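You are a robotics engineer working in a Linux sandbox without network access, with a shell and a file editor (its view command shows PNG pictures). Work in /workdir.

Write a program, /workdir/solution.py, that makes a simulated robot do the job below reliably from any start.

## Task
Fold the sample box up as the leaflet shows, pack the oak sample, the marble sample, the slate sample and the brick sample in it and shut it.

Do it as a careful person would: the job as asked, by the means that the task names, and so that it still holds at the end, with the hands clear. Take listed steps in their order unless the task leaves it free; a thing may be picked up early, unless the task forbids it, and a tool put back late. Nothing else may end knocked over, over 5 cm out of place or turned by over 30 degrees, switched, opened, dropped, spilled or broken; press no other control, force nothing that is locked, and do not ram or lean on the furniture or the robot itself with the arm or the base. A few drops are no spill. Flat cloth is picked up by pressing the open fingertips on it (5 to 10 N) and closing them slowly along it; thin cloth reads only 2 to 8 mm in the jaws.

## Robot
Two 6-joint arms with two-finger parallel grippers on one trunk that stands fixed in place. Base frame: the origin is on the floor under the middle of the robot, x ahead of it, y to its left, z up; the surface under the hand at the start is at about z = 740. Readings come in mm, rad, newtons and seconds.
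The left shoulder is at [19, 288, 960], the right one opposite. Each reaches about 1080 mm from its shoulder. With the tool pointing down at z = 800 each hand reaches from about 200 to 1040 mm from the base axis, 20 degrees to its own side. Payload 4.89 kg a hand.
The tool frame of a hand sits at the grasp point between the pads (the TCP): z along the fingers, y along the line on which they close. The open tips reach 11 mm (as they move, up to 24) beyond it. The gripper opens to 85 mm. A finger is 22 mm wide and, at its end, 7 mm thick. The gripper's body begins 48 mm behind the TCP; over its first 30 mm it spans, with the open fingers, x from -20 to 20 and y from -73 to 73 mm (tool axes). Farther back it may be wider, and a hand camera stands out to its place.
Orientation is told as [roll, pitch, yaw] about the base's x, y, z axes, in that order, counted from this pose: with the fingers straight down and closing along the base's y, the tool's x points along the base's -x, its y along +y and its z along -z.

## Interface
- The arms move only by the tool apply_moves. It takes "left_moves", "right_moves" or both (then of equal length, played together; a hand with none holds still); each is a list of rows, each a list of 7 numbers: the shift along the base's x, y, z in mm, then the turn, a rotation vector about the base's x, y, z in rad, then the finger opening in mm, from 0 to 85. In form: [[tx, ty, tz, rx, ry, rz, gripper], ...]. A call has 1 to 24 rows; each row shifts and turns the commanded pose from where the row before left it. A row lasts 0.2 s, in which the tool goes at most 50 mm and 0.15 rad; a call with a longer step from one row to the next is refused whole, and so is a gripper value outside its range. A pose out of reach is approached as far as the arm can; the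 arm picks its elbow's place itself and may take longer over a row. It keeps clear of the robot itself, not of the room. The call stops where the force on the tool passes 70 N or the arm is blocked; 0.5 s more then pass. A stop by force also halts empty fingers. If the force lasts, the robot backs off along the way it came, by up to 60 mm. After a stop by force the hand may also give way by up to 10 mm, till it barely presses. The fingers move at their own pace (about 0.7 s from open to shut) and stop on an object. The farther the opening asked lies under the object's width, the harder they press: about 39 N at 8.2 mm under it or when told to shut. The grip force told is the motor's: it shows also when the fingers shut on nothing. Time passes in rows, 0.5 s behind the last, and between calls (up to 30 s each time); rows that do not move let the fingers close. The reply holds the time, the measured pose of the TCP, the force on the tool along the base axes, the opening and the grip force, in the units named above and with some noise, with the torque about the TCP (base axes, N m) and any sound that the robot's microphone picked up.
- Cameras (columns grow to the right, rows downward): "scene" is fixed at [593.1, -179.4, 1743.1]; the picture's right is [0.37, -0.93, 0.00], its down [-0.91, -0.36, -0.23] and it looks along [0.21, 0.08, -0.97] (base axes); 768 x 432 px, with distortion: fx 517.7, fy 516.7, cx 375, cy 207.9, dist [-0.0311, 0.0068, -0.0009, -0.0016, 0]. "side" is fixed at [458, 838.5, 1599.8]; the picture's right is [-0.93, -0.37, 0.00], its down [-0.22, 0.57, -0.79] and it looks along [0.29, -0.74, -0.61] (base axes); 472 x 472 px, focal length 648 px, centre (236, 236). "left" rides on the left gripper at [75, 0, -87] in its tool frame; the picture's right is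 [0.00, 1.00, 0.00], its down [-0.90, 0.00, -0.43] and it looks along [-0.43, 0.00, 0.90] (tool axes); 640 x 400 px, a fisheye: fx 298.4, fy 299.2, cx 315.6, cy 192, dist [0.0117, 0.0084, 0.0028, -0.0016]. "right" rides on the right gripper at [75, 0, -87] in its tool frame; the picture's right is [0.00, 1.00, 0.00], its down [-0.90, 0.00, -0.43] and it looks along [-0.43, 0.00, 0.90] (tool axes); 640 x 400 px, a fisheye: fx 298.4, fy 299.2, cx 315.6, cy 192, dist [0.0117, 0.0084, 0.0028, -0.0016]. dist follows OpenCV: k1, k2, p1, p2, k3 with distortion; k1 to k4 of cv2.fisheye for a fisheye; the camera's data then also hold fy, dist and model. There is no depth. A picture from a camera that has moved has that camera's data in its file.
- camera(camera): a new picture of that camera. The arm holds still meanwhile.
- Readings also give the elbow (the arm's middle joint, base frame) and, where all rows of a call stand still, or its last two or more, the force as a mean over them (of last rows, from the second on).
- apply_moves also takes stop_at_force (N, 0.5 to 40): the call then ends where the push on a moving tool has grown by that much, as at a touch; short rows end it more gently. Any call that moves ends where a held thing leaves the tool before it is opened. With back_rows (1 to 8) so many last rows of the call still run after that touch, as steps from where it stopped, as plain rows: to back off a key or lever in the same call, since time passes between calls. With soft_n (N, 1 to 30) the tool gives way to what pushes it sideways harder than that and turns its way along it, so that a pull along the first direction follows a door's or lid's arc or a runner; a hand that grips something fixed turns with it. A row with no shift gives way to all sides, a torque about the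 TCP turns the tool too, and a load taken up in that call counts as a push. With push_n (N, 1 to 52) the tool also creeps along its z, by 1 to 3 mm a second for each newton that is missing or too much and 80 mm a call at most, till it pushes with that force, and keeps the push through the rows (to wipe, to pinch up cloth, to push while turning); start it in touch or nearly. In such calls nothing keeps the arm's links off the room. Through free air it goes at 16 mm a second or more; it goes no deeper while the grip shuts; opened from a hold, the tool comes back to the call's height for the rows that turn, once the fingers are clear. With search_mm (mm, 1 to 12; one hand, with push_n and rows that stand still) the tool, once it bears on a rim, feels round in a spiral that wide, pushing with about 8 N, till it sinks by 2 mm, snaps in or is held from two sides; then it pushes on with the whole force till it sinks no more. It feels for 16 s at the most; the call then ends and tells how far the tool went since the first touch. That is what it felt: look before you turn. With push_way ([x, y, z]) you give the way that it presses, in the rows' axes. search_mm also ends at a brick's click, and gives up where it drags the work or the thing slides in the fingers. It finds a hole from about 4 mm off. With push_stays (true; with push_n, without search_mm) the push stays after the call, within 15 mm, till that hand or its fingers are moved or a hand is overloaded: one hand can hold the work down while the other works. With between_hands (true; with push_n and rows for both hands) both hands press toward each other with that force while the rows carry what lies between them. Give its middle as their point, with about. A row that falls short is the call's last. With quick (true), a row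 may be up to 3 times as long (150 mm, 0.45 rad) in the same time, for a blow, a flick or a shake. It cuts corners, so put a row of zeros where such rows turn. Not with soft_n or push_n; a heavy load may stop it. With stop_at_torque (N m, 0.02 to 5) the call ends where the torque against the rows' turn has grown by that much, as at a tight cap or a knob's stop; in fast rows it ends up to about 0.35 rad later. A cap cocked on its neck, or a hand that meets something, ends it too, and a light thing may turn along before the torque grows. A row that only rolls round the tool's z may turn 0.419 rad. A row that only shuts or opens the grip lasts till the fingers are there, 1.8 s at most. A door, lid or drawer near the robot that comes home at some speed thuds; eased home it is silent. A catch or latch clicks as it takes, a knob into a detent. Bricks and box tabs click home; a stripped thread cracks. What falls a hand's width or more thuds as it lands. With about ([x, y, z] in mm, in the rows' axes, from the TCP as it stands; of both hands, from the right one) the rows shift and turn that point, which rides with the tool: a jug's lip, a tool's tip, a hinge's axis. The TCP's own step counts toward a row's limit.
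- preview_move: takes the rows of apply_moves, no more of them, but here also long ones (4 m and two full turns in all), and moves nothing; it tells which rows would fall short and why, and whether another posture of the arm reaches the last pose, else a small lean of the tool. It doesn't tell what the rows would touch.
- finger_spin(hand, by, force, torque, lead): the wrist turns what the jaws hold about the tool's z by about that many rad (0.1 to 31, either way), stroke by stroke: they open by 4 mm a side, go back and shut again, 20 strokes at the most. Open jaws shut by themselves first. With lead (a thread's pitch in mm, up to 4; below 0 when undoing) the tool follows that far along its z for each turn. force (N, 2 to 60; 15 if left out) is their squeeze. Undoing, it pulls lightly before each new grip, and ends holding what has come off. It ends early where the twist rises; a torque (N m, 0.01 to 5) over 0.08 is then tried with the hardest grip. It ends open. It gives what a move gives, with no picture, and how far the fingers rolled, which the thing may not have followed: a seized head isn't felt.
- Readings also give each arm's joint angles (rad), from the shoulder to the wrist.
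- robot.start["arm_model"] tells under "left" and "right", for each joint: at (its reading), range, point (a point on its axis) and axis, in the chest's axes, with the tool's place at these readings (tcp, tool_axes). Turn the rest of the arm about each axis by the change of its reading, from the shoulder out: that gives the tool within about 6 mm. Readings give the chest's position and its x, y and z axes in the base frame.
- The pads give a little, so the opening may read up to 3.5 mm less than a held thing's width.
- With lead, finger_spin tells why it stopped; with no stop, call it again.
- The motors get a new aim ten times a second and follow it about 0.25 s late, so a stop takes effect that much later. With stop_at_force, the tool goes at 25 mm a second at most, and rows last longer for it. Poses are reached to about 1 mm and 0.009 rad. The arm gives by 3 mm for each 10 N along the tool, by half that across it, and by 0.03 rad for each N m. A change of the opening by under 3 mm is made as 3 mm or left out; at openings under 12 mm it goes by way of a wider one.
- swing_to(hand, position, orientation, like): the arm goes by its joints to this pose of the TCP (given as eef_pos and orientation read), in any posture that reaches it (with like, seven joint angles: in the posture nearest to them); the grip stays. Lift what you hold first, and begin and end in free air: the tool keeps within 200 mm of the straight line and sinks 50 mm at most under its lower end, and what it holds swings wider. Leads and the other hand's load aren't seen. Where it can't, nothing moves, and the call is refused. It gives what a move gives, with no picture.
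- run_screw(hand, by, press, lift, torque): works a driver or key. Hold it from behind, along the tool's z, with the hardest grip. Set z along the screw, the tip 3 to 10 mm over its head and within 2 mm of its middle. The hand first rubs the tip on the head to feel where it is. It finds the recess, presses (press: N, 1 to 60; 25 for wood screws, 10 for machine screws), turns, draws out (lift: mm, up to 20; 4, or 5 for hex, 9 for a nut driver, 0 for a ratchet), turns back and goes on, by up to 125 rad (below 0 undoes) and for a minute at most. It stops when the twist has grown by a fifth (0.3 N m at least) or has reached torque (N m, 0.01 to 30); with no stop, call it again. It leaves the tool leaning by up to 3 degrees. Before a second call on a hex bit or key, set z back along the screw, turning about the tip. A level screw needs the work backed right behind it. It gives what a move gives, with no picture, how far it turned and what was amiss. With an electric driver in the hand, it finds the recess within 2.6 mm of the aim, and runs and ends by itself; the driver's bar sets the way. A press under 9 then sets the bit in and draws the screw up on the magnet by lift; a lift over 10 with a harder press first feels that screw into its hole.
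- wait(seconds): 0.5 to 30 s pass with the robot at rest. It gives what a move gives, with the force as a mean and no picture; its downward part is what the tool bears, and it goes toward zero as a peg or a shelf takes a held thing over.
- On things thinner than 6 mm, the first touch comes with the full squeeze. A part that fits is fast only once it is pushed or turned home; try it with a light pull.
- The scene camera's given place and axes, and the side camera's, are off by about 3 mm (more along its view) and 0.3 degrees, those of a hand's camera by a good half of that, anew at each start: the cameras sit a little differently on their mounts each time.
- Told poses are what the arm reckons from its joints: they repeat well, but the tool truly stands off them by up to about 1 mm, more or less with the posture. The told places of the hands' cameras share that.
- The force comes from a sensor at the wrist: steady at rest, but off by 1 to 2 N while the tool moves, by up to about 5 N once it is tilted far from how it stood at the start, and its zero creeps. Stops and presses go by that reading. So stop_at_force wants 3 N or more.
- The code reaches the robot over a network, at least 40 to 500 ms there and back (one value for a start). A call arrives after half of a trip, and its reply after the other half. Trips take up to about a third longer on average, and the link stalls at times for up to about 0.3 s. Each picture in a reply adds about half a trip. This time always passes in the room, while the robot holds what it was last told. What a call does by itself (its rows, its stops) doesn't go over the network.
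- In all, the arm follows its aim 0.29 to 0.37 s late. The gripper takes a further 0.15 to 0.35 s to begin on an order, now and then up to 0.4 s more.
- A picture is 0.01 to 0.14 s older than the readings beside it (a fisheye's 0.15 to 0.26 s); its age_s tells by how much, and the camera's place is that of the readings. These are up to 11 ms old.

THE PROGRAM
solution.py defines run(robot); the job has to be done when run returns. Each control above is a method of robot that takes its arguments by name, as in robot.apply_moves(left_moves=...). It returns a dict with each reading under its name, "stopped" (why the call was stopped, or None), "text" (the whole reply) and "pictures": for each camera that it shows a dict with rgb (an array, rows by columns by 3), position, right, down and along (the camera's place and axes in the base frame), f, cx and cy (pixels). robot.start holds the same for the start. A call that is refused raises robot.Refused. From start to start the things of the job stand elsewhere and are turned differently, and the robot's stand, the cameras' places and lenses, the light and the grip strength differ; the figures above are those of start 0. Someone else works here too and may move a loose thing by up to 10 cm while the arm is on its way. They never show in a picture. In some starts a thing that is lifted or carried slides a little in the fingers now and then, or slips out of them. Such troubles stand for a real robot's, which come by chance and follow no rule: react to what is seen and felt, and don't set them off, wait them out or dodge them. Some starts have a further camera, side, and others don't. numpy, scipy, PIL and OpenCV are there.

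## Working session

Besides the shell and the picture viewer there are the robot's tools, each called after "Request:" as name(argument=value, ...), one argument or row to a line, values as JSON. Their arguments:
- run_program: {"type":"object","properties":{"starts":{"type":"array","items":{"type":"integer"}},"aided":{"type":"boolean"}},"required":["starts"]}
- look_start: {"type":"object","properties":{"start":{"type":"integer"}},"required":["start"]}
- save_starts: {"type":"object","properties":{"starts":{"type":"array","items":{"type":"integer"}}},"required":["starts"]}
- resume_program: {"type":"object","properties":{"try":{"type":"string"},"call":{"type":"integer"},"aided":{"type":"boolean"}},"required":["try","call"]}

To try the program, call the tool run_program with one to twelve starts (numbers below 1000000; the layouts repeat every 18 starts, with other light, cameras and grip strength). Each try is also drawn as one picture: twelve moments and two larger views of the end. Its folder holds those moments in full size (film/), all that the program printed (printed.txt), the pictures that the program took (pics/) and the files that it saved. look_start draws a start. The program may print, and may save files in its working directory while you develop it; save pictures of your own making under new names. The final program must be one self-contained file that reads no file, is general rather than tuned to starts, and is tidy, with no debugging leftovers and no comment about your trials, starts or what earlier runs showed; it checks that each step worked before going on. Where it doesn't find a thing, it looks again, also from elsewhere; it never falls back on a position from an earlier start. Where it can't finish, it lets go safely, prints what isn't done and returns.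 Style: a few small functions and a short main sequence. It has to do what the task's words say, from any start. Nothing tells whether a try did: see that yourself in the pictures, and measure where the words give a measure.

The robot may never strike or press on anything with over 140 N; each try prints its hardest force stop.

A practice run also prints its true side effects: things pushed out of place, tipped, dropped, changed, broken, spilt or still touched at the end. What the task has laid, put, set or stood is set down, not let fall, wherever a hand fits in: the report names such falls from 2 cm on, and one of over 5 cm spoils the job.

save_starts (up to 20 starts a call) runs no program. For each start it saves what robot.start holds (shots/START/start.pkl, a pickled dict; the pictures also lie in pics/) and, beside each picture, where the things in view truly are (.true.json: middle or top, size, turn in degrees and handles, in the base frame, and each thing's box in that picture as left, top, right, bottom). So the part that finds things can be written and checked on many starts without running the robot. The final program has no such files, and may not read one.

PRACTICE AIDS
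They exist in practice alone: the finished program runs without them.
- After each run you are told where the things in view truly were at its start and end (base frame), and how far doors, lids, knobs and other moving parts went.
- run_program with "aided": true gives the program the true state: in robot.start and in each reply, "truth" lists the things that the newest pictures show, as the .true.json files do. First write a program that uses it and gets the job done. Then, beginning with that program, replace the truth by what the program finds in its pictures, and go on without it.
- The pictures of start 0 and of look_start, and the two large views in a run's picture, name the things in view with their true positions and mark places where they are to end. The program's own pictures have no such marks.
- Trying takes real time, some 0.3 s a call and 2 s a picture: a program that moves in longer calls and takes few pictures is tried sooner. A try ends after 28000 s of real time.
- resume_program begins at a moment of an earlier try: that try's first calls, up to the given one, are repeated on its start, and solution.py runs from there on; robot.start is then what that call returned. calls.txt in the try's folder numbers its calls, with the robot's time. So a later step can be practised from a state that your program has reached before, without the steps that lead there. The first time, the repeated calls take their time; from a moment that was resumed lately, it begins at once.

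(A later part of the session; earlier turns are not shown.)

```bash
cd /workdir && wc -l src/*.py && cat src/a_head.py src/b_see.py
```

```text
  172 src/a_head.py
  145 src/b_see.py
  133 src/c_arms.py
  114 src/d_find.py
  249 src/e_fold.py
  216 src/f_pack.py
 1029 total
"""Fold a die-cut mailer box, pack four samples in it and shut it.

Lengths are in mm and angles in degrees. The box frame has its origin on the table under the middle of the
box's floor, x away from the robot and y toward the lid. The hand at the front wall's end is called F, the one
at the lid's end K. If the lid lies to the robot's right, the frame is mirrored and the hands swap parts.

Flat card cannot be lifted off the table, so the blank is folded where it overhangs the table's edge, with one
hand holding its floor down. Creases spring back, so each panel is bent well past the angle that it is to keep.
"""
from contextlib import suppress

import cv2
import numpy as np
from scipy.optimize import minimize
from scipy.spatial.transform import Rotation

X, Y, Z = np.eye(3)
DOWN = np.diag([-1.0, 1.0, -1.0])    # the tool's axes with the fingers straight down
END = {'F': -1, 'K': 1}              # the end of the box, along y, from which each hand works
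SIDE = {'far': 1, 'near': -1}        # the box's sides, along x

HALF = 1.35                          # half the thickness of the card
FLOOR_X, FLOOR_Y = 86.5, 91.5        # hinges of the sides and of the end walls
WALL, WALL_TOP, LID, LID_X = 39.1, 6.7, 172.8, 82.3    # from hinge to hinge
NOTCH = {'F': (84, -146.5), 'K': (82.3, 302)}          # where a fingertip catches the blank's outline
WORK_DEPTH, WORK_Y = 43, -75         # where the floor's middle is to lie: behind the edge, and toward K
GOOD_FIT = 0.7

SAMPLE, SAMPLE_TOP = 48, 21          # a sample's side, and the height of its top in the tray
SPOTS = [(31, -31), (31, 35), (-31, -31), (-31, 35)]
# Colours are log red/green, log blue/green and log green, each less the table's.
SAMPLE_COLOURS = {'oak': (0.30, -0.35, -0.26), 'marble': (0.045, 0.0, 0.11),
                  'slate': (0.02, 0.05, -0.77), 'brick': (0.47, -0.10, -0.66)}
LABEL_COLOUR = (0.045, 0.0, 0.1)
GOOD_MATCH = {'oak': 0.25, 'marble': 0.45, 'slate': 0.17, 'brick': 0.25}


class Failed(Exception):
    """A step did not work."""


class Slipped(Failed):
    """The fingers lost what they held."""


def require(condition, trouble):
    if not condition:
        raise Failed(trouble)


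# ---------------------------------------------------------------- geometry

def sin(a):
    return np.sin(np.radians(a))


def cos(a):
    return np.cos(np.radians(a))


def turn(axis, a):
    return cv2.Rodrigues(np.radians(a) * axis)[0]


def finger_reach(opening):
    """How far the fingertips stand beyond the TCP."""
    return np.sqrt(57.5 ** 2 - (opening / 2 - 5.7) ** 2) - 33


def tool_pose(point, lean, opening=0, offset=(0, 0, 0)):
    """The TCP's position, axes and opening that bring the fingertips' middle, plus offset in tool axes, to point."""
    axes = lean @ DOWN
    return point - axes @ (offset + finger_reach(opening) * Z), axes, opening


def shifted(pose, by=0, opening=None):
    return pose[0] + by, pose[1], pose[2] if opening is None else opening


def blank():
    """The panels of the flat blank: name -> parent, way outward from the hinge, outline starting on the hinge."""
    def strip(y0, half0, y1, half1):
        return [(-half0, y0), (half0, y0), (half1, y1), (-half1, y1)]

    panels = {
        'floor': (None, Y, strip(-91.5, 86.5, 91.5, 86.5)),
        'front wall': ('floor', -Y, strip(-91.5, 86.5, -130.6, 86.5)),
        'wall top': ('front wall', -Y, strip(-130.6, 84, -137.3, 84)),
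        'inner wall': ('wall top', -Y, strip(-137.3, 84, -174, 81)),
        'back wall': ('floor', Y, strip(91.5, 86.5, 130.6, 86.5)),
        'lid': ('back wall', Y, strip(130.6, 82.3, 303.4, 82.3)),
        'flap': ('lid', Y, strip(303.4, 78, 334, 66))}
    for where, s in SIDE.items():
        side = f'{where} side'
        for name, parent, way, outline in (
                ('side', 'floor', s * X, [(86.5, -88), (125.5, -88), (125.5, 88), (86.5, 88)]),
                ('front ear', side, -Y, [(88.5, -88), (123.5, -88), (123.5, -120), (112, -137.5), (88.5, -137.5)]),
                ('back ear', side, Y, [(88.5, 88), (123.5, 88), (123.5, 113), (112, 133), (88.5, 133)]),
                ('tab', 'inner wall', -Y, [(30, -174), (64, -174), (64, -177), (30, -177)]),
                ('wing', 'lid', s * X, [(82.3, 135), (100, 146), (111.5, 168), (111.5, 283), (82.3, 293)])):
            panels[f'{where} {name}'] = (parent, way, [(s * x, y) for x, y in outline])
    return panels


PANELS = blank()


class Table:
    """The height of the top, and its near edge: the line through (edge, 0) that is turned by yaw from y."""

    def __init__(self):
        self.z, self.edge, self.yaw = 740.0, 600.0, 0.0

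    def depth(self, points):
        """How far behind the edge the points lie."""
        return (points[..., 0] - self.edge) * cos(self.yaw) + points[..., 1] * sin(self.yaw)

    def point(self, depth, y, height=0):
        return np.array([self.edge + (depth - y * sin(self.yaw)) / cos(self.yaw), y, self.z + height])


class Box:
    """Where the box lies, how far each panel is folded, and which of the SPOTS are taken."""

    def __init__(self, table):
        self.table, self.origin, self.yaw, self.mirror = table, table.point(0, 0), 0.0, 1
        self.folds, self.taken = dict.fromkeys(PANELS, 0.0), []

    def take(self, other):
        self.origin, self.yaw, self.mirror, self.folds = other.origin, other.yaw, other.mirror, dict(other.folds)

    def moved(self, shift=0, spin=0):
        other = Box(self.table)
        other.take(self)
        other.origin, other.yaw = self.origin + shift, self.yaw + spin
        return other

    @property
    def axes(self):
        return turn(Z, self.yaw) * [1, self.mirror, 1]

    def world(self, points):
        return self.origin + np.asarray(points) @ self.axes.T

    def local(self, points):
        return (points - self.origin) @ self.axes

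    def tip(self, point, lean, opening=0, offset=(0, 0, 0)):
        """As tool_pose, with the point and the lean given in the box frame."""
        position, axes, _ = tool_pose(self.world(point), self.axes @ lean, opening, offset)
        return position, axes * [1, self.mirror, 1], opening

    def solids(self):
        """The corners of each panel in the base frame."""
        frames = {None: (np.eye(3), HALF * Z)}
        for name, (parent, way, outline) in PANELS.items():
            axes, shift = frames[parent]
            folded = axes @ turn(way[1] * X - way[0] * Y, self.folds[name])
            shift = shift + (axes - folded) @ [*outline[0], 0]
            frames[name] = folded, shift
            corners = np.array([(x, y, z) for x, y in outline for z in (-HALF, HALF)])
            yield self.world(corners @ folded.T + shift)


def outer_face(radius, a):
    """A point on the outer face of a panel folded by a: its run outward from the hinge, and its rise over it."""
    return radius * cos(a) + HALF * sin(a), radius * sin(a) - HALF * cos(a)


def on_lid(wall, lid, x, along, inside=0):
    """A point along the lid from its hinge and off its inner face, with the back wall and the lid so folded."""
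    return [x, FLOOR_Y, HALF] + turn(X, wall) @ (WALL * Y + turn(X, lid) @ [0, along, inside])


# ---------------------------------------------------------------- pictures

def project(cam, points):
    """The pixels at which a camera shows points of the base frame."""
    x, y, z = ((points - cam['position']) @ cam[axis] for axis in ('right', 'down', 'along'))
    if cam.get('model') == 'fisheye':
        radius = np.hypot(x, y) + 1e-9
        angle = np.arctan2(radius, z)
        scale = angle * np.polyval([*cam['dist'][::-1], 1], angle ** 2) / radius
        u, v = x * scale, y * scale
    else:
        k1, k2, p1, p2, k3 = cam.get('dist', np.zeros(5))
        x, y = x / z, y / z
        r2 = x * x + y * y
        scale = np.polyval([k3, k2, k1, 1], r2)
        u = x * scale + 2 * p1 * x * y + p2 * (r2 + 2 * x * x)
        v = y * scale + 2 * p2 * x * y + p1 * (r2 + 2 * y * y)
    return np.dstack([cam['cx'] + cam['f'] * u, cam['cy'] + cam.get('fy', cam['f']) * v]).astype(np.float32)


def grid(middle, yaw, half, step):
    """Points of a level plane; the first index runs along its x, the second along its y."""
    x, y = (np.arange(-h, h + step / 2, step) for h in half)
    along_x, along_y, _ = turn(Z, yaw).T
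    return middle + x[:, None, None] * along_x + y[None, :, None] * along_y


def colours_at(cam, points):
    """Log red/green, log blue/green and log green at a grid's points. What is out of view is black."""
    rgb = cv2.remap(cam['rgb'], project(cam, points), None, cv2.INTER_LINEAR)
    red, green, blue = cv2.split(np.log(rgb.astype(np.float32) + 4))
    return np.dstack([red - green, blue - green, green])


def table_colour(cam, table):
    """The colour of the bare table: the bright part of it that is least warm."""
    colours = colours_at(cam, grid(table.point(170, 0), table.yaw, (160, 500), 5)).reshape(-1, 3)
    colours = colours[colours[:, 2] > np.percentile(colours[:, 2], 97) - 0.7]
    warmth = colours[:, 0] - colours[:, 1]
    return np.median(colours[warmth < np.percentile(warmth, 15) + 0.1], axis=0)


def find_edge(cam, table):
    """Set the table's near edge to the line behind which its colour begins. Tells whether there is one."""
    bare, lines = table_colour(cam, table), []
    for yaw in np.arange(-15, 15.1, 0.5):
        points = grid(np.array([table.edge, 0, table.z]), yaw, (180, 450), 2)
        colours = colours_at(cam, points) - bare
        share = ((np.abs(colours[..., 0] - colours[..., 1]) < 0.14) & (colours[..., 2] > -0.6)).mean(axis=1)
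        rise = np.convolve(share, [1, 1, 1, 0, -1, -1, -1], 'valid') / 3
        lines.append((rise.max(), table.edge + (2 * (rise.argmax() + 3) - 180) / cos(yaw), yaw))
    rise, edge, yaw = max(lines)
    if rise > 0.25:
        table.edge, table.yaw = edge, yaw
    return rise > 0.25


def card_map(cam, table, points):
    """+1 where a grid shows card, -1 where it shows table, 0 in the dark and off the table."""
    colours = colours_at(cam, points) - table_colour(cam, table)
    card = np.clip((colours[..., 0] - colours[..., 1] - 0.17) / 0.1, -1, 1)
    return (card * (colours[..., 2] > -0.9) * (table.depth(points) > 8)).astype(np.float32)


def silhouette(cam, box, points):
    """The part of a grid that the box hides from the camera."""
    mask = np.zeros(points.shape[:2], np.uint8)
    steps = np.array([points[0, 1], points[1, 0]]) - points[0, 0]
    to_cells = np.linalg.pinv(steps)
    for corners in box.solids():
        rays = corners - cam['position']
        on_plane = cam['position'] + rays * (points[0, 0, 2] - cam['position'][2]) / np.minimum(rays[:, 2:], -20)
        cv2.fillConvexPoly(mask, cv2.convexHull(np.int32((on_plane - points[0, 0]) @ to_cells * 16)), 1, shift=4)
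    return mask


def fit_box(cam, box, hinges=(), ways=(X, Y)):
    """Fit the box's silhouette to a picture: fold the named hinges, and turn it and shift it along the ways, if any.

    Returns the fitted box and how well its outline parts card from table, 1 at best."""
    points = grid(box.world([0, 80, 0]), box.yaw + 1.5, (230, 400), 0.7)
    card = card_map(cam, box.table, points)

    def changed(by):
        other = box.moved(by[len(hinges):-1] @ ways, 0.3 * by[-1]) if ways else box.moved()
        other.folds.update({name: box.folds[name] + change for name, change in zip(hinges, by)})
        return other

    def cost(by):
        mask = silhouette(cam, changed(by), points)
        return -cv2.mean(card, mask)[0] * cv2.countNonZero(mask)

    by = np.zeros(len(hinges) + len(ways) + bool(ways))
    for size in (8, -2):
        simplex = np.vstack([by, by + size * np.eye(len(by))])
        by = minimize(cost, by, method='Nelder-Mead', options=dict(initial_simplex=simplex, xatol=0.1, fatol=50)).x
    mask = silhouette(cam, changed(by), points)
    rim = cv2.morphologyEx(mask, cv2.MORPH_GRADIENT, np.ones((25, 25))) > 0
    agreement = (card * (2.0 * mask - 1))[rim]
    return changed(by), agreement.sum() / max(np.abs(agreement).sum(), 3000)


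def search_box(cam, box, mirror, hinges=()):
    """Search the table for the box, turned any way. Returns as fit_box does."""
    step, half = 4, 360
    points = grid(box.table.point(200, 0), 0, (200 + half, 400 + half), step)
    card = card_map(cam, box.table, points) * (np.abs(points[..., 1]) < 560)
    matches = []
    for yaw in range(-90, 90, 3):
        trial = box.moved(box.table.point(80, 0) - box.origin, yaw - box.yaw)
        trial.mirror = mirror
        shape = silhouette(cam, trial, grid(trial.origin, 0, (half, half), step))
        _, score, _, (j, i) = cv2.minMaxLoc(cv2.matchTemplate(card, np.float32(shape), cv2.TM_CCORR))
        matches.append((score, trial.moved(points[i + half // step, j + half // step] - trial.origin)))
    return fit_box(cam, max(matches, key=lambda match: match[0])[1], hinges)


def match_sample(cam, table, name, middle, half, step):
    """Find a sample's top, level with middle, by its colour, its label and its four edges: score, place, yaw."""
    bare, scale = table_colour(cam, table), np.float32([2.5, 2.5, 1])
    side, across = round(SAMPLE / 2 / step), max(1, round(2 / step))
    x, y = np.mgrid[1 - side:side, 1 - side:side] * step
    label = np.float32(np.clip(6.5 - np.abs(x + 11.5) + step / 2, 0, step) / step
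                       * np.clip(16.5 - np.abs(y) + step / 2, 0, step) / step)
    label = cv2.GaussianBlur(label, (0, 0), 2 / step)[..., None]
    top = np.float32(label * LABEL_COLOUR + (1 - label) * SAMPLE_COLOURS[name]) * scale
    weight = (1 + 1.5 * label) / np.linalg.norm(1 + 1.5 * label)
    matches = []
    for yaw in range(-45, 45, 2 * step):
        points = grid(middle, yaw, (np.hypot(*half) + SAMPLE / 2,) * 2, step)
        colours = np.float32(colours_at(cam, points) - bare) * scale
        blurred = cv2.GaussianBlur(colours, (0, 0), 2 / step)
        misfit = np.min([cv2.matchTemplate(blurred, np.rot90(top, k).copy(), cv2.TM_SQDIFF,
                                           mask=np.rot90(weight, k).copy()) for k in range(4)], axis=0)
        score = np.pad(np.exp(-misfit / 0.08), side - 1) * (np.abs(points - middle)[..., :2] <= half).all(axis=2)
        for axis, window in ((0, (2 * side - 5, 1)), (1, (1, 2 * side - 5))):
            smooth = cv2.blur(colours, window)
            edge = np.linalg.norm(np.roll(smooth, across, axis) - np.roll(smooth, -across, axis), axis=2)
            edge = 0.1 + np.tanh(edge / 0.6)
            score *= (np.roll(edge, side, axis) * np.roll(edge, -side, axis)) ** 0.25
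        best = np.unravel_index(score.argmax(), score.shape)
        matches.append((score[best], points[best], yaw))
    return max(matches, key=lambda match: match[0])
```

```bash
cd /workdir && cat src/c_arms.py src/d_find.py
```

```text
# ---------------------------------------------------------------- arms

def row(start, goal):
    """The row of apply_moves that leads from one pose to another."""
    spin = Rotation.from_matrix(goal[1] @ start[1].T).as_rotvec()
    return np.concatenate([goal[0] - start[0], spin, [goal[2]]])


class Arms:
    """Leads the hands F and K through poses (position, axes, opening), and feels and looks with them."""

    def __init__(self, robot, box):
        self.robot, self.box, self.reading = robot, box, robot.start
        self.aims = {self.side(hand): (*self.measured(hand), 85) for hand in END}
        self.camera_shifts, self.clicks = {}, 0

    def side(self, hand):
        return 'left' if END[hand] * self.box.mirror > 0 else 'right'

    def read(self, hand, name):
        return self.reading.get(f'{self.side(hand)}_{name}')

    def aim(self, hand):
        return self.aims[self.side(hand)]

    def measured(self, hand):
        lean = Rotation.from_euler('xyz', self.read(hand, 'orientation')).as_matrix()
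        return np.array(self.read(hand, 'eef_pos'), float), lean @ DOWN

    def fingertips(self, hand):
        """Where the fingertips' middle is, in the box frame."""
        position, axes = self.measured(hand)
        return self.box.local(position + axes[:, 2] * finger_reach(self.read(hand, 'opening')))

    def holds_down(self, hand):
        return bool(self.read(hand, 'still pressing with'))

    def paths(self, ways, step):
        """Cut the hands' ways into steps that a row can make, the same number for each hand."""
        paths = {hand: [self.aim(hand)] for hand in ways}
        for goals in zip(*ways.values()):
            legs = [row(path[-1], goal) for path, goal in zip(paths.values(), goals)]
            count = int(max(max(np.linalg.norm(leg[:3]) / step, np.linalg.norm(leg[3:6]) / 0.13) for leg in legs)) + 1
            for path, leg in zip(paths.values(), legs):
                position, axes, _ = path[-1]
                path += [(position + t * leg[:3], Rotation.from_rotvec(t * leg[3:6]).as_matrix() @ axes, leg[6])
                         for t in np.arange(1, count + 1) / count]
        return paths

    def move(self, step=40, **options):
        """Take F, K or both through their lists of poses. Tells whether stop_at_force ended the move."""
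        paths = self.paths({hand: options.pop(hand) for hand in END if hand in options}, step)
        for first in range(0, max(map(len, paths.values())) - 1, 24):
            parts = {hand: path[first:first + 25] for hand, path in paths.items()}
            rows = {f'{self.side(hand)}_moves': [row(*leg).tolist() for leg in zip(part, part[1:])]
                    for hand, part in parts.items()}
            self.reading = self.robot.apply_moves(**rows, **options)
            self.clicks += self.reading['text'].count('click')
            stopped = self.reading['stopped']
            for hand, part in parts.items():
                adrift = stopped or 'push_n' in options
                self.aims[self.side(hand)] = (*self.measured(hand), part[-1][2]) if adrift else part[-1]
            if stopped and 'left the tool' in stopped:
                raise Slipped(stopped)
            if stopped:
                require('stop_at_force' in options, stopped)
                return True
        return False

    def travel(self, **options):
        """As move, ending in free air, where the measured pose shows what the commanded one has become."""
        self.move(**options)
        for hand in END.keys() & options.keys():
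            found = (*self.measured(hand), self.aim(hand)[2])
            off = row(self.aim(hand), found)
            if np.linalg.norm(off[:3]) > 1.3 or np.linalg.norm(off[3:6]) > 0.012:
                self.aims[self.side(hand)] = found

    def lift(self, hand, height):
        self.travel(**{hand: [shifted(self.aim(hand), height * Z)]})

    def grip(self, hand, opening):
        self.move(**{hand: [shifted(self.aim(hand), opening=opening)] * 4})
        return self.read(hand, 'opening')

    def press(self, hands, force, rows=5, **options):
        self.move(**{hand: [self.aim(hand)] * rows for hand in hands}, push_n=force, push_way=[0, 0, -1], **options)

    def feel(self, hand, seconds=0.5):
        """Stand still; returns the mean force on the hand."""
        self.reading = self.robot.wait(seconds=seconds)
        return np.array(self.read(hand, 'mean force') or self.read(hand, 'ft_force'))

    def raised(self, pose, height):
        """The pose, raised to at least that height over the table."""
        return shifted(pose, max(0, self.box.table.z + height - pose[0][2]) * Z)

    def park(self):
        """Raise both hands and take them aside, out of the fixed camera's view of the table."""
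        self.travel(**{hand: [self.raised(self.aim(hand), 230),
                              tool_pose(np.array([430, 430 * end * self.box.mirror, 1010]), np.eye(3))]
                       for hand, end in END.items()})

    def picture(self, camera):
        """A picture, with the camera's place corrected and a hand's own fingers blacked out."""
        cam = dict(self.robot.camera(camera=camera)['pictures'][camera])
        cam['axes'] = np.array([cam['right'], cam['down'], cam['along']])
        cam['position'] = cam['position'] + self.camera_shifts.get(camera, np.zeros(3)) @ cam['axes']
        if camera in self.aims:
            cam['rgb'] = cam['rgb'].copy()
            cam['rgb'][int(cam['cy']) + 25:] = 0
        return cam

    def look_from(self, hand, pose):
        self.travel(**{hand: [pose] * 3})
        return self.picture(self.side(hand))

    def look_down(self, hand, point, yaw=0):
        """A picture taken with the hand's camera at a point of the box frame."""
        offset = (75, 0, -87 - finger_reach(0))
        return self.look_from(hand, self.box.tip(point, turn(Z, yaw) @ turn(Y, 8), 0, offset))

    def overviews(self):
        """Pictures of the whole workplace: from the fixed camera, then from high up with each hand."""
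        self.park()
        yield self.picture('scene')
        for hand, end in END.items():
            above = self.box.table.point(110, 80 * end * self.box.mirror, 320)
            cam = self.look_from(hand, tool_pose(above, turn(Y, -10)))
            self.park()
            yield cam


# ---------------------------------------------------------------- finding and placing the blank

def find_blank(arms, box):
    """Find the table's edge and the flat blank. Returns the picture that shows them."""
    for cam in arms.overviews():
        if find_edge(cam, box.table):
            seen, quality = max((search_box(cam, box, mirror) for mirror in (1, -1)), key=lambda fit: fit[1])
            if quality > GOOD_FIT:
                box.take(seen)
                return cam
    raise Failed('the blank is not to be seen')


def find_box(arms, box, hinges=()):
    """Find the box again, wherever it has been moved to."""
    for cam in arms.overviews():
        seen, quality = search_box(cam, box, box.mirror, hinges)
        if quality > GOOD_FIT:
            return box.take(seen)
    raise Failed('the box is not to be seen')


def locate(arms, box, hinges=(), hand='F', height=260):
    """Measure the box's place and the named folds closely, with a hand's camera."""
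    y, ways = (-40, (X, Y)) if hand == 'F' else (230, (X,))    # F hides the front wall from K
    for point in ([30, y, height], [40, y - 40 * END[hand], height + 15]):
        seen, quality = fit_box(arms.look_down(hand, point), box, hinges, ways)
        if quality > GOOD_FIT:
            return box.take(seen)
        if not any(map(arms.holds_down, END)):
            find_box(arms, box, hinges)
    raise Failed('the box does not look as it should')


def feel_table(arms, box):
    """The table's height, from a light press on the blank."""
    arms.travel(F=[box.tip([10, -110, 150], np.eye(3)), box.tip([10, -110, 15], np.eye(3))])
    arms.press('F', 6, rows=12)
    height = box.world(arms.fingertips('F'))[2] - 2 * HALF
    arms.lift('F', 100)
    return height


def drag(arms, box, cam, shift, spin):
    """Slide the blank with a fingertip in a notch at each end, or on the card where the notch is not free."""
    def fingertip(hand, at, gap, z):
        x, y = NOTCH[hand]
        s = 1 if goal.local(box.world([0, y, 0]))[0] > 0 else -1
        notch = grid(box.world([x + 24, y + 12 * END[hand], 0]), box.yaw, (18, 14), 2)
        if s > 0 and card_map(cam, box.table, notch).mean() > -0.8:
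            gap = -35
        return at.tip([s * (x + gap), y + END[hand] * gap, z], turn(Y, -8 * s), 0, (11 * s, 0, 0))

    def fingers(*stations):
        return {hand: [fingertip(hand, *station) for station in stations] for hand in END}

    goal = box.moved(shift, spin)
    way = [(box.moved(t * shift, t * spin), 0, -0.5) for t in np.linspace(0, 1, 7)]
    arms.travel(**fingers((box, 12, 80), (box, 12, 8)))
    arms.move(**fingers((box, 12, -0.5)), step=3)
    arms.move(**fingers(*way), step=12)
    arms.travel(**fingers((goal, 6, 5), (goal, 6, 80)))


def place_blank(arms, box, depth, slack):
    """Bring the blank square to the table's edge, with its near side and part of its floor hanging over."""
    for _ in range(6):
        cam = find_blank(arms, box)
        shift, spin = box.table.point(depth, WORK_Y * box.mirror) - box.origin, box.table.yaw - box.yaw
        if max(abs(box.table.depth(box.origin) - depth) / 3, abs(shift[1]) / 7, abs(spin) / 1.5) < slack:
            return
        share = min(1, 35 / max(abs(spin), 1))
        drag(arms, box, cam, share * shift, share * spin)
    raise Failed('the blank does not stay at the edge')


def calibrate(arms, box):
    """Feel the table's height, and learn from the blank how far each camera is off its told place."""
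    def sight(hand, yaw):
        cam = arms.look_down(hand, [35, 60, 280], yaw)
        seen, quality = fit_box(cam, box, ways=(X, Y, Z))
        require(quality > GOOD_FIT, 'the blank is not where it was')
        return cam['axes'], seen

    arms.camera_shifts = {}
    scene = arms.picture('scene')
    scene_box = fit_box(scene, box)[0] if find_edge(scene, box.table) else box
    lid_axes, lid_seen = sight('K', 0)
    arms.park()
    turned_axes, turned_seen = sight('F', 150)
    table_z = feel_table(arms, box)
    axes, seen = sight('F', 0)

    # A camera's error turns with the hand, so two sights from opposite sides tell it from the blank's place.
    level = (turned_axes.T @ axes)[:2, :2]
    error = np.linalg.solve(level - np.eye(2), (seen.origin - turned_seen.origin)[:2])
    origin = np.array([*(seen.origin[:2] + error), table_z])
    shifts = {arms.side('F'): axes @ (origin - seen.origin), arms.side('K'): lid_axes @ (origin - lid_seen.origin),
              'scene': scene['axes'] @ ((origin - scene_box.origin) * [1, 1, 0])}
    require(max(np.linalg.norm(shifts[side]) for side in arms.aims) < 12, 'the blank has been moved')
    box.table.edge += box.table.depth(origin) - box.table.depth(scene_box.origin)
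    box.table.z, arms.camera_shifts = table_z, shifts
    box.take(seen.moved(origin - seen.origin))


def bring_to_edge(arms, box):
    find_blank(arms, box)
    box.table.z = feel_table(arms, box)
    place_blank(arms, box, WORK_DEPTH + 15, 6)
    calibrate(arms, box)
    place_blank(arms, box, WORK_DEPTH, 1)
    locate(arms, box)
```

```bash
cd /workdir && cat src/e_fold.py
```

```text
# ---------------------------------------------------------------- folding

def holder(box, hand, x, y, z, lean=25):
    """Shut fingers that lean toward the hand's own end, with their lowest edge at a point."""
    return box.tip([x, y, z], turn(X, -END[hand] * lean), 0, (0, 7 * END[hand], 0))


def hold_down(arms, box, hand):
    """See that this hand, and only it, presses the box on the table: by its floor, or by its wall once packed."""
    def pose(z):
        if hand == 'K':
            return holder(box, 'K', 5, 50, z)
        if box.taken:
            return box.tip([0, -88, WALL + z], turn(Z, 90))
        return box.tip([5, -40, z], turn(X, 25) @ turn(Z, 90), 0, (11, 0, 0))

    if not arms.holds_down(hand):
        arms.travel(**{hand: [pose(80), pose(14)]})
        arms.move(**{hand: [pose(2)]}, step=2.5)
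        arms.press(hand, 30, push_stays=True)
    for other in END.keys() - {hand}:
        if arms.holds_down(other):
            arms.lift(other, 80)


def bend(arms, hand, pose, start, peak, back, seconds):
    """Lead a panel from start to peak, let its crease set there and come back. Returns how hard it pushed."""
    def sweep(a, b):
        arms.move(**{hand: [pose(angle) for angle in np.linspace(a, b, int(abs(b - a) / 9) + 2)[1:]]})

    sweep(start, peak)
    pushed = arms.feel(hand, seconds)
    sweep(peak, back)
    return np.linalg.norm(pushed - arms.feel(hand, 1))


def raise_far_side(arms, box):
    """Rock the blank over the table's edge, slip a finger under its far side and bend that up."""
    def fork(x, z, opening=64):
        lean = turn(Y, 28) @ turn(X, 25) @ turn(Z, 90)
        return box.tip([x, -10, z], lean, opening, (11, -opening / 2, 0))

    def under(a):
        run, rise = outer_face(25, a)
        return fork(FLOOR_X + run, rise - 1, 64 if a < 60 else 44)

    def rocker(x, z):
        return holder(box, 'K', x, 50, z)

    bring_to_edge(arms, box)
    arms.travel(K=[rocker(-101, 70), rocker(-101, 6)], F=[fork(134, 70), fork(134, 3)])
    lever = 90 - box.table.depth(box.origin)
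    arms.move(K=[rocker(-101, 2 * HALF - lever * sin(10))], step=4)
    arms.move(F=[fork(110, 3)], step=10)
    arms.move(K=[rocker(-101, 6)], step=4)
    arms.lift('K', 70)
    hold_down(arms, box, 'K')
    push = bend(arms, 'F', under, 15, 110, 40, 2)
    arms.travel(F=[fork(128, 22), fork(128, 80)])
    if push < 1.5:
        arms.lift('K', 80)
        raise Failed('the far side stayed flat')
    box.folds['far side'] = 55


def fold_side(arms, box, where):
    s, name = SIDE[where], f'{where} side'

    def pose(a, out=0):
        run, rise = outer_face(30, a)
        lean = turn(X, 15) @ turn(Y, s * np.interp(a, [10, 40], [25, 12]))
        return box.tip([s * (FLOOR_X + run + out), -40, HALF + rise], lean, 0, (s * 11, -7, 0))

    hold_down(arms, box, 'K')
    locate(arms, box, ['far side'])
    start, out = (40, 16) if where == 'far' else (-34, 26)
    clear = pose(start, out)
    arms.travel(F=[shifted(clear, (box.table.z + 110 - clear[0][2]) * Z), clear, pose(start)])
    push = bend(arms, 'F', pose, start, 162, 65, 8)
    arms.lift('F', 60)
    require(push > 2.5, f'the {name} did not go along')
    box.folds.update({name: 87, f'{where} front ear': -15, f'{where} back ear': -15})
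    if where == 'near':
        locate(arms, box)


def fold_ear(arms, box, hand, where):
    s, end = SIDE[where], END[hand]
    name = f"{where} {'front' if hand == 'F' else 'back'} ear"

    def pose(a, z=14):
        along, normal = np.array([-s * sin(a), end * cos(a)]), np.array([s * cos(a), end * sin(a)])
        gap = HALF + np.abs(normal) @ [11, 10]
        return box.tip([*([s * 87, end * 88] + 36 * along + gap * normal), z], turn(X, -end * 10))

    hold_down(arms, box, 'K' if hand == 'F' else 'F')
    arms.travel(**{hand: [pose(-45, 70), pose(-45)]})
    push = bend(arms, hand, pose, -45, 155, 60, 3)
    arms.lift(hand, 56)
    require(push > 0.2, f'the {name} did not go along')
    box.folds[name] = 87


def raise_front_wall(arms, box):
    """Reach under the front wall where it overhangs the table, and bend it up against the ears."""
    def pose(a, x=-70):
        run, rise = outer_face(27, a)
        offset = (-11 * max(0, cos(a)), 7, 0)
        return box.tip([x, -FLOOR_Y - run, HALF + rise], turn(Z, 30) @ turn(Y, -55), 0, offset)

    hold_down(arms, box, 'K')
    clear = pose(-40, -113)
    arms.travel(F=[shifted(clear, 100 * Z), clear, pose(-40)])
    push = bend(arms, 'F', pose, -40, 88, 30, 3)
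    arms.travel(F=[clear, shifted(clear, box.axes @ [10, -70, 110])])
    require(push > 1.5, 'the front wall did not go along')
    box.folds['front wall'] = 50


def hook_front_wall(arms, box):
    """Bend the front wall's upper part inward with shut fingers: open ones would give way."""
    def against(hinge, radius, a):
        lean, normal = turn(X, 20), np.array([0, -sin(a), -cos(a)])
        outline = np.array([(0, -7, 0), (0, 7, 0), (0, -13, -4), (0, 13, -4)]) @ (lean @ DOWN).T
        gap = HALF + np.max(outline @ -normal)
        return box.tip([0, hinge[0] - radius * cos(a), hinge[1] + radius * sin(a)] + gap * normal, lean)

    foot, top = (-FLOOR_Y, HALF), (-FLOOR_Y - 3, HALF + WALL)
    hold_down(arms, box, 'K')
    start = against(foot, 70, 28)
    arms.travel(F=[shifted(start, 80 * Z), start])
    arms.move(F=[against(foot, 70, a) for a in range(40, 81, 10)])
    push = bend(arms, 'F', lambda a: against(top, 25 + a / 15, a), 80, 192, 100, 4)
    arms.travel(F=[box.tip([0, -130, 110], turn(X, 20))])
    require(push > 1.5, 'the inner wall did not go along')


def roll_front_wall(arms, box):
    """Roll the inner wall down over the ears between the jaws, till it lies against the front wall."""
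    def inner_pad(y, z, lean=30, opening=60):
        return box.tip([0, y, z], turn(X, lean), opening, (0, opening / 2, 0))

    def down(a, out):
        run, rise = outer_face(30, 180 + a)
        lean = np.interp(a, [0, 30, 60], [30, 15, 0])
        opening = round((WALL_TOP + HALF - run + 1) / cos(lean))
        return inner_pad(WALL_TOP - FLOOR_Y - run - out, HALF + WALL + rise + 1, lean, opening)

    def pinch(lean, width):
        return shifted(box.tip([0, -92, 14], turn(X, lean), width, (0, -width / 2, 0)), opening=3)

    def close(*poses, step=40):
        with suppress(Slipped):
            arms.move(F=poses, step=step)

    hold_down(arms, box, 'K')
    arms.travel(F=[inner_pad(-135, 120), inner_pad(-135, 56), inner_pad(-110, 58)])
    arms.move(F=[inner_pad(-90, 62), inner_pad(-72, 62), inner_pad(-66, 58), inner_pad(-62, 50), *[down(0, 7)] * 2])
    for a, out in ((15, 7), (30, 7), (42, 7), (54, 5), (62, 1)):
        close(down(a, out), down(a, out))
    # The tabs scrape over the floor, so the inner pad has to lift the inner wall as it pushes: the hand rocks.
    for _ in range(5):
        close(*[pinch(0, 20)] * 4)
        close(pinch(6, 18), pinch(13, 15), step=0.8)
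        close(pinch(0, 10), step=1)
        rolled = 6.5 < arms.read('F', 'opening') < 11 and arms.fingertips('F')[2] < 30
        if rolled:
            break
        arms.grip('F', round(arms.read('F', 'opening') + 3))
    arms.grip('F', 27)
    arms.lift('F', 70)
    require(rolled, 'the inner wall did not roll in')


def lock_front_wall(arms, box):
    """Pinch the double wall and push down till its tabs click into the floor's slots, then press it home."""
    def fingers(z, opening):
        return box.tip([0, -88, z], np.eye(3), opening)

    hold_down(arms, box, 'K')
    arms.travel(F=[fingers(70, 34), fingers(24, 34)])
    arms.grip('F', 7)
    with suppress(Slipped):
        arms.press('F', 35, rows=8)
    arms.grip('F', 27)
    arms.travel(F=[fingers(70, 27), *[fingers(70, 0)] * 3])
    arms.travel(F=[fingers(48, 0)])
    for force in (12, 40):
        arms.press('F', force, rows=6)
    arms.lift('F', 50)
    require(arms.clicks, 'the tabs did not click')
    box.folds.update({'front wall': 90, 'wall top': 90, 'inner wall': 90, 'far side': 89, 'near side': 89})
    locate(arms, box)


def raise_back_wall(arms, box):
    """Lift the lid where it overhangs the table till the back wall stands."""
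    def pose(a, out=0):
        flat, x = max(0, cos(a)), -68 if box.folds['near wing'] else -97
        point = [x - out, FLOOR_Y + 105 * cos(a) + 14 * sin(a), 105 * sin(a) - 12 * flat]
        return box.tip(point, turn(Z, -30) @ turn(Y, -55), 0, (-11 * flat, 0, 0))

    hold_down(arms, box, 'F')
    arms.travel(K=[shifted(pose(-6, 42), 100 * Z), pose(-6, 42), pose(0)])
    bend(arms, 'K', pose, 0, 96, 32, 8)
    arms.travel(K=[pose(32, 45), shifted(pose(32, 45), 200 * Z)])
    box.folds['back wall'] = 40
    locate(arms, box, ['back wall'], 'K', 385)
    require(box.folds['back wall'] > 22, 'the back wall did not stay up')


def twist(arms, box, name, pose, peak):
    """Pinch a panel of the lid with K and turn it about its hinge. pose takes an angle, an opening and a setback."""
    hold_down(arms, box, 'F')
    start = box.folds[name]
    arms.travel(K=[pose(start, 36, 85), pose(start, 36, 50), pose(start, 36, 0)])
    if arms.grip('K', 0) < 1.5:
        arms.travel(K=[pose(start, 36, 0)] * 3 + [pose(start, 36, 85)])
        locate(arms, box, ['back wall'], 'K', 385)
        raise Failed(f'the fingers missed the {name}')
    box.folds[name] = 20
    bend(arms, 'K', lambda a: pose(a, 0, 0), start, peak, 67, 5)
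    require(arms.read('K', 'opening') > 1.5, f'the {name} slid out of the fingers')
    arms.travel(K=[pose(67, 24, 0)] * 4 + [pose(67, 24, 90)])
    box.folds[name] = 66
    locate(arms, box, ['back wall'], 'K', 385)


def fold_wing(arms, box, where):
    s, wall = SIDE[where], box.folds['back wall']

    def pose(a, opening, back):
        wing = turn(X, wall - 90) @ turn(Z, -s * a)
        lean = wing @ turn(Y, s * 20)
        return box.tip(on_lid(wall, 0, s * LID_X, 136) + wing @ (s * 20 * X) + lean @ (back * Z), lean, opening)

    twist(arms, box, f'{where} wing', pose, 115)


def fold_flap(arms, box):
    wall = box.folds['back wall']

    def pose(a, opening, back):
        lean = turn(X, wall - 90 + a)
        return box.tip(on_lid(wall, 0, 0, LID) + lean @ ((13 + back) * Z), lean, opening)

    twist(arms, box, 'flap', pose, 112)
```

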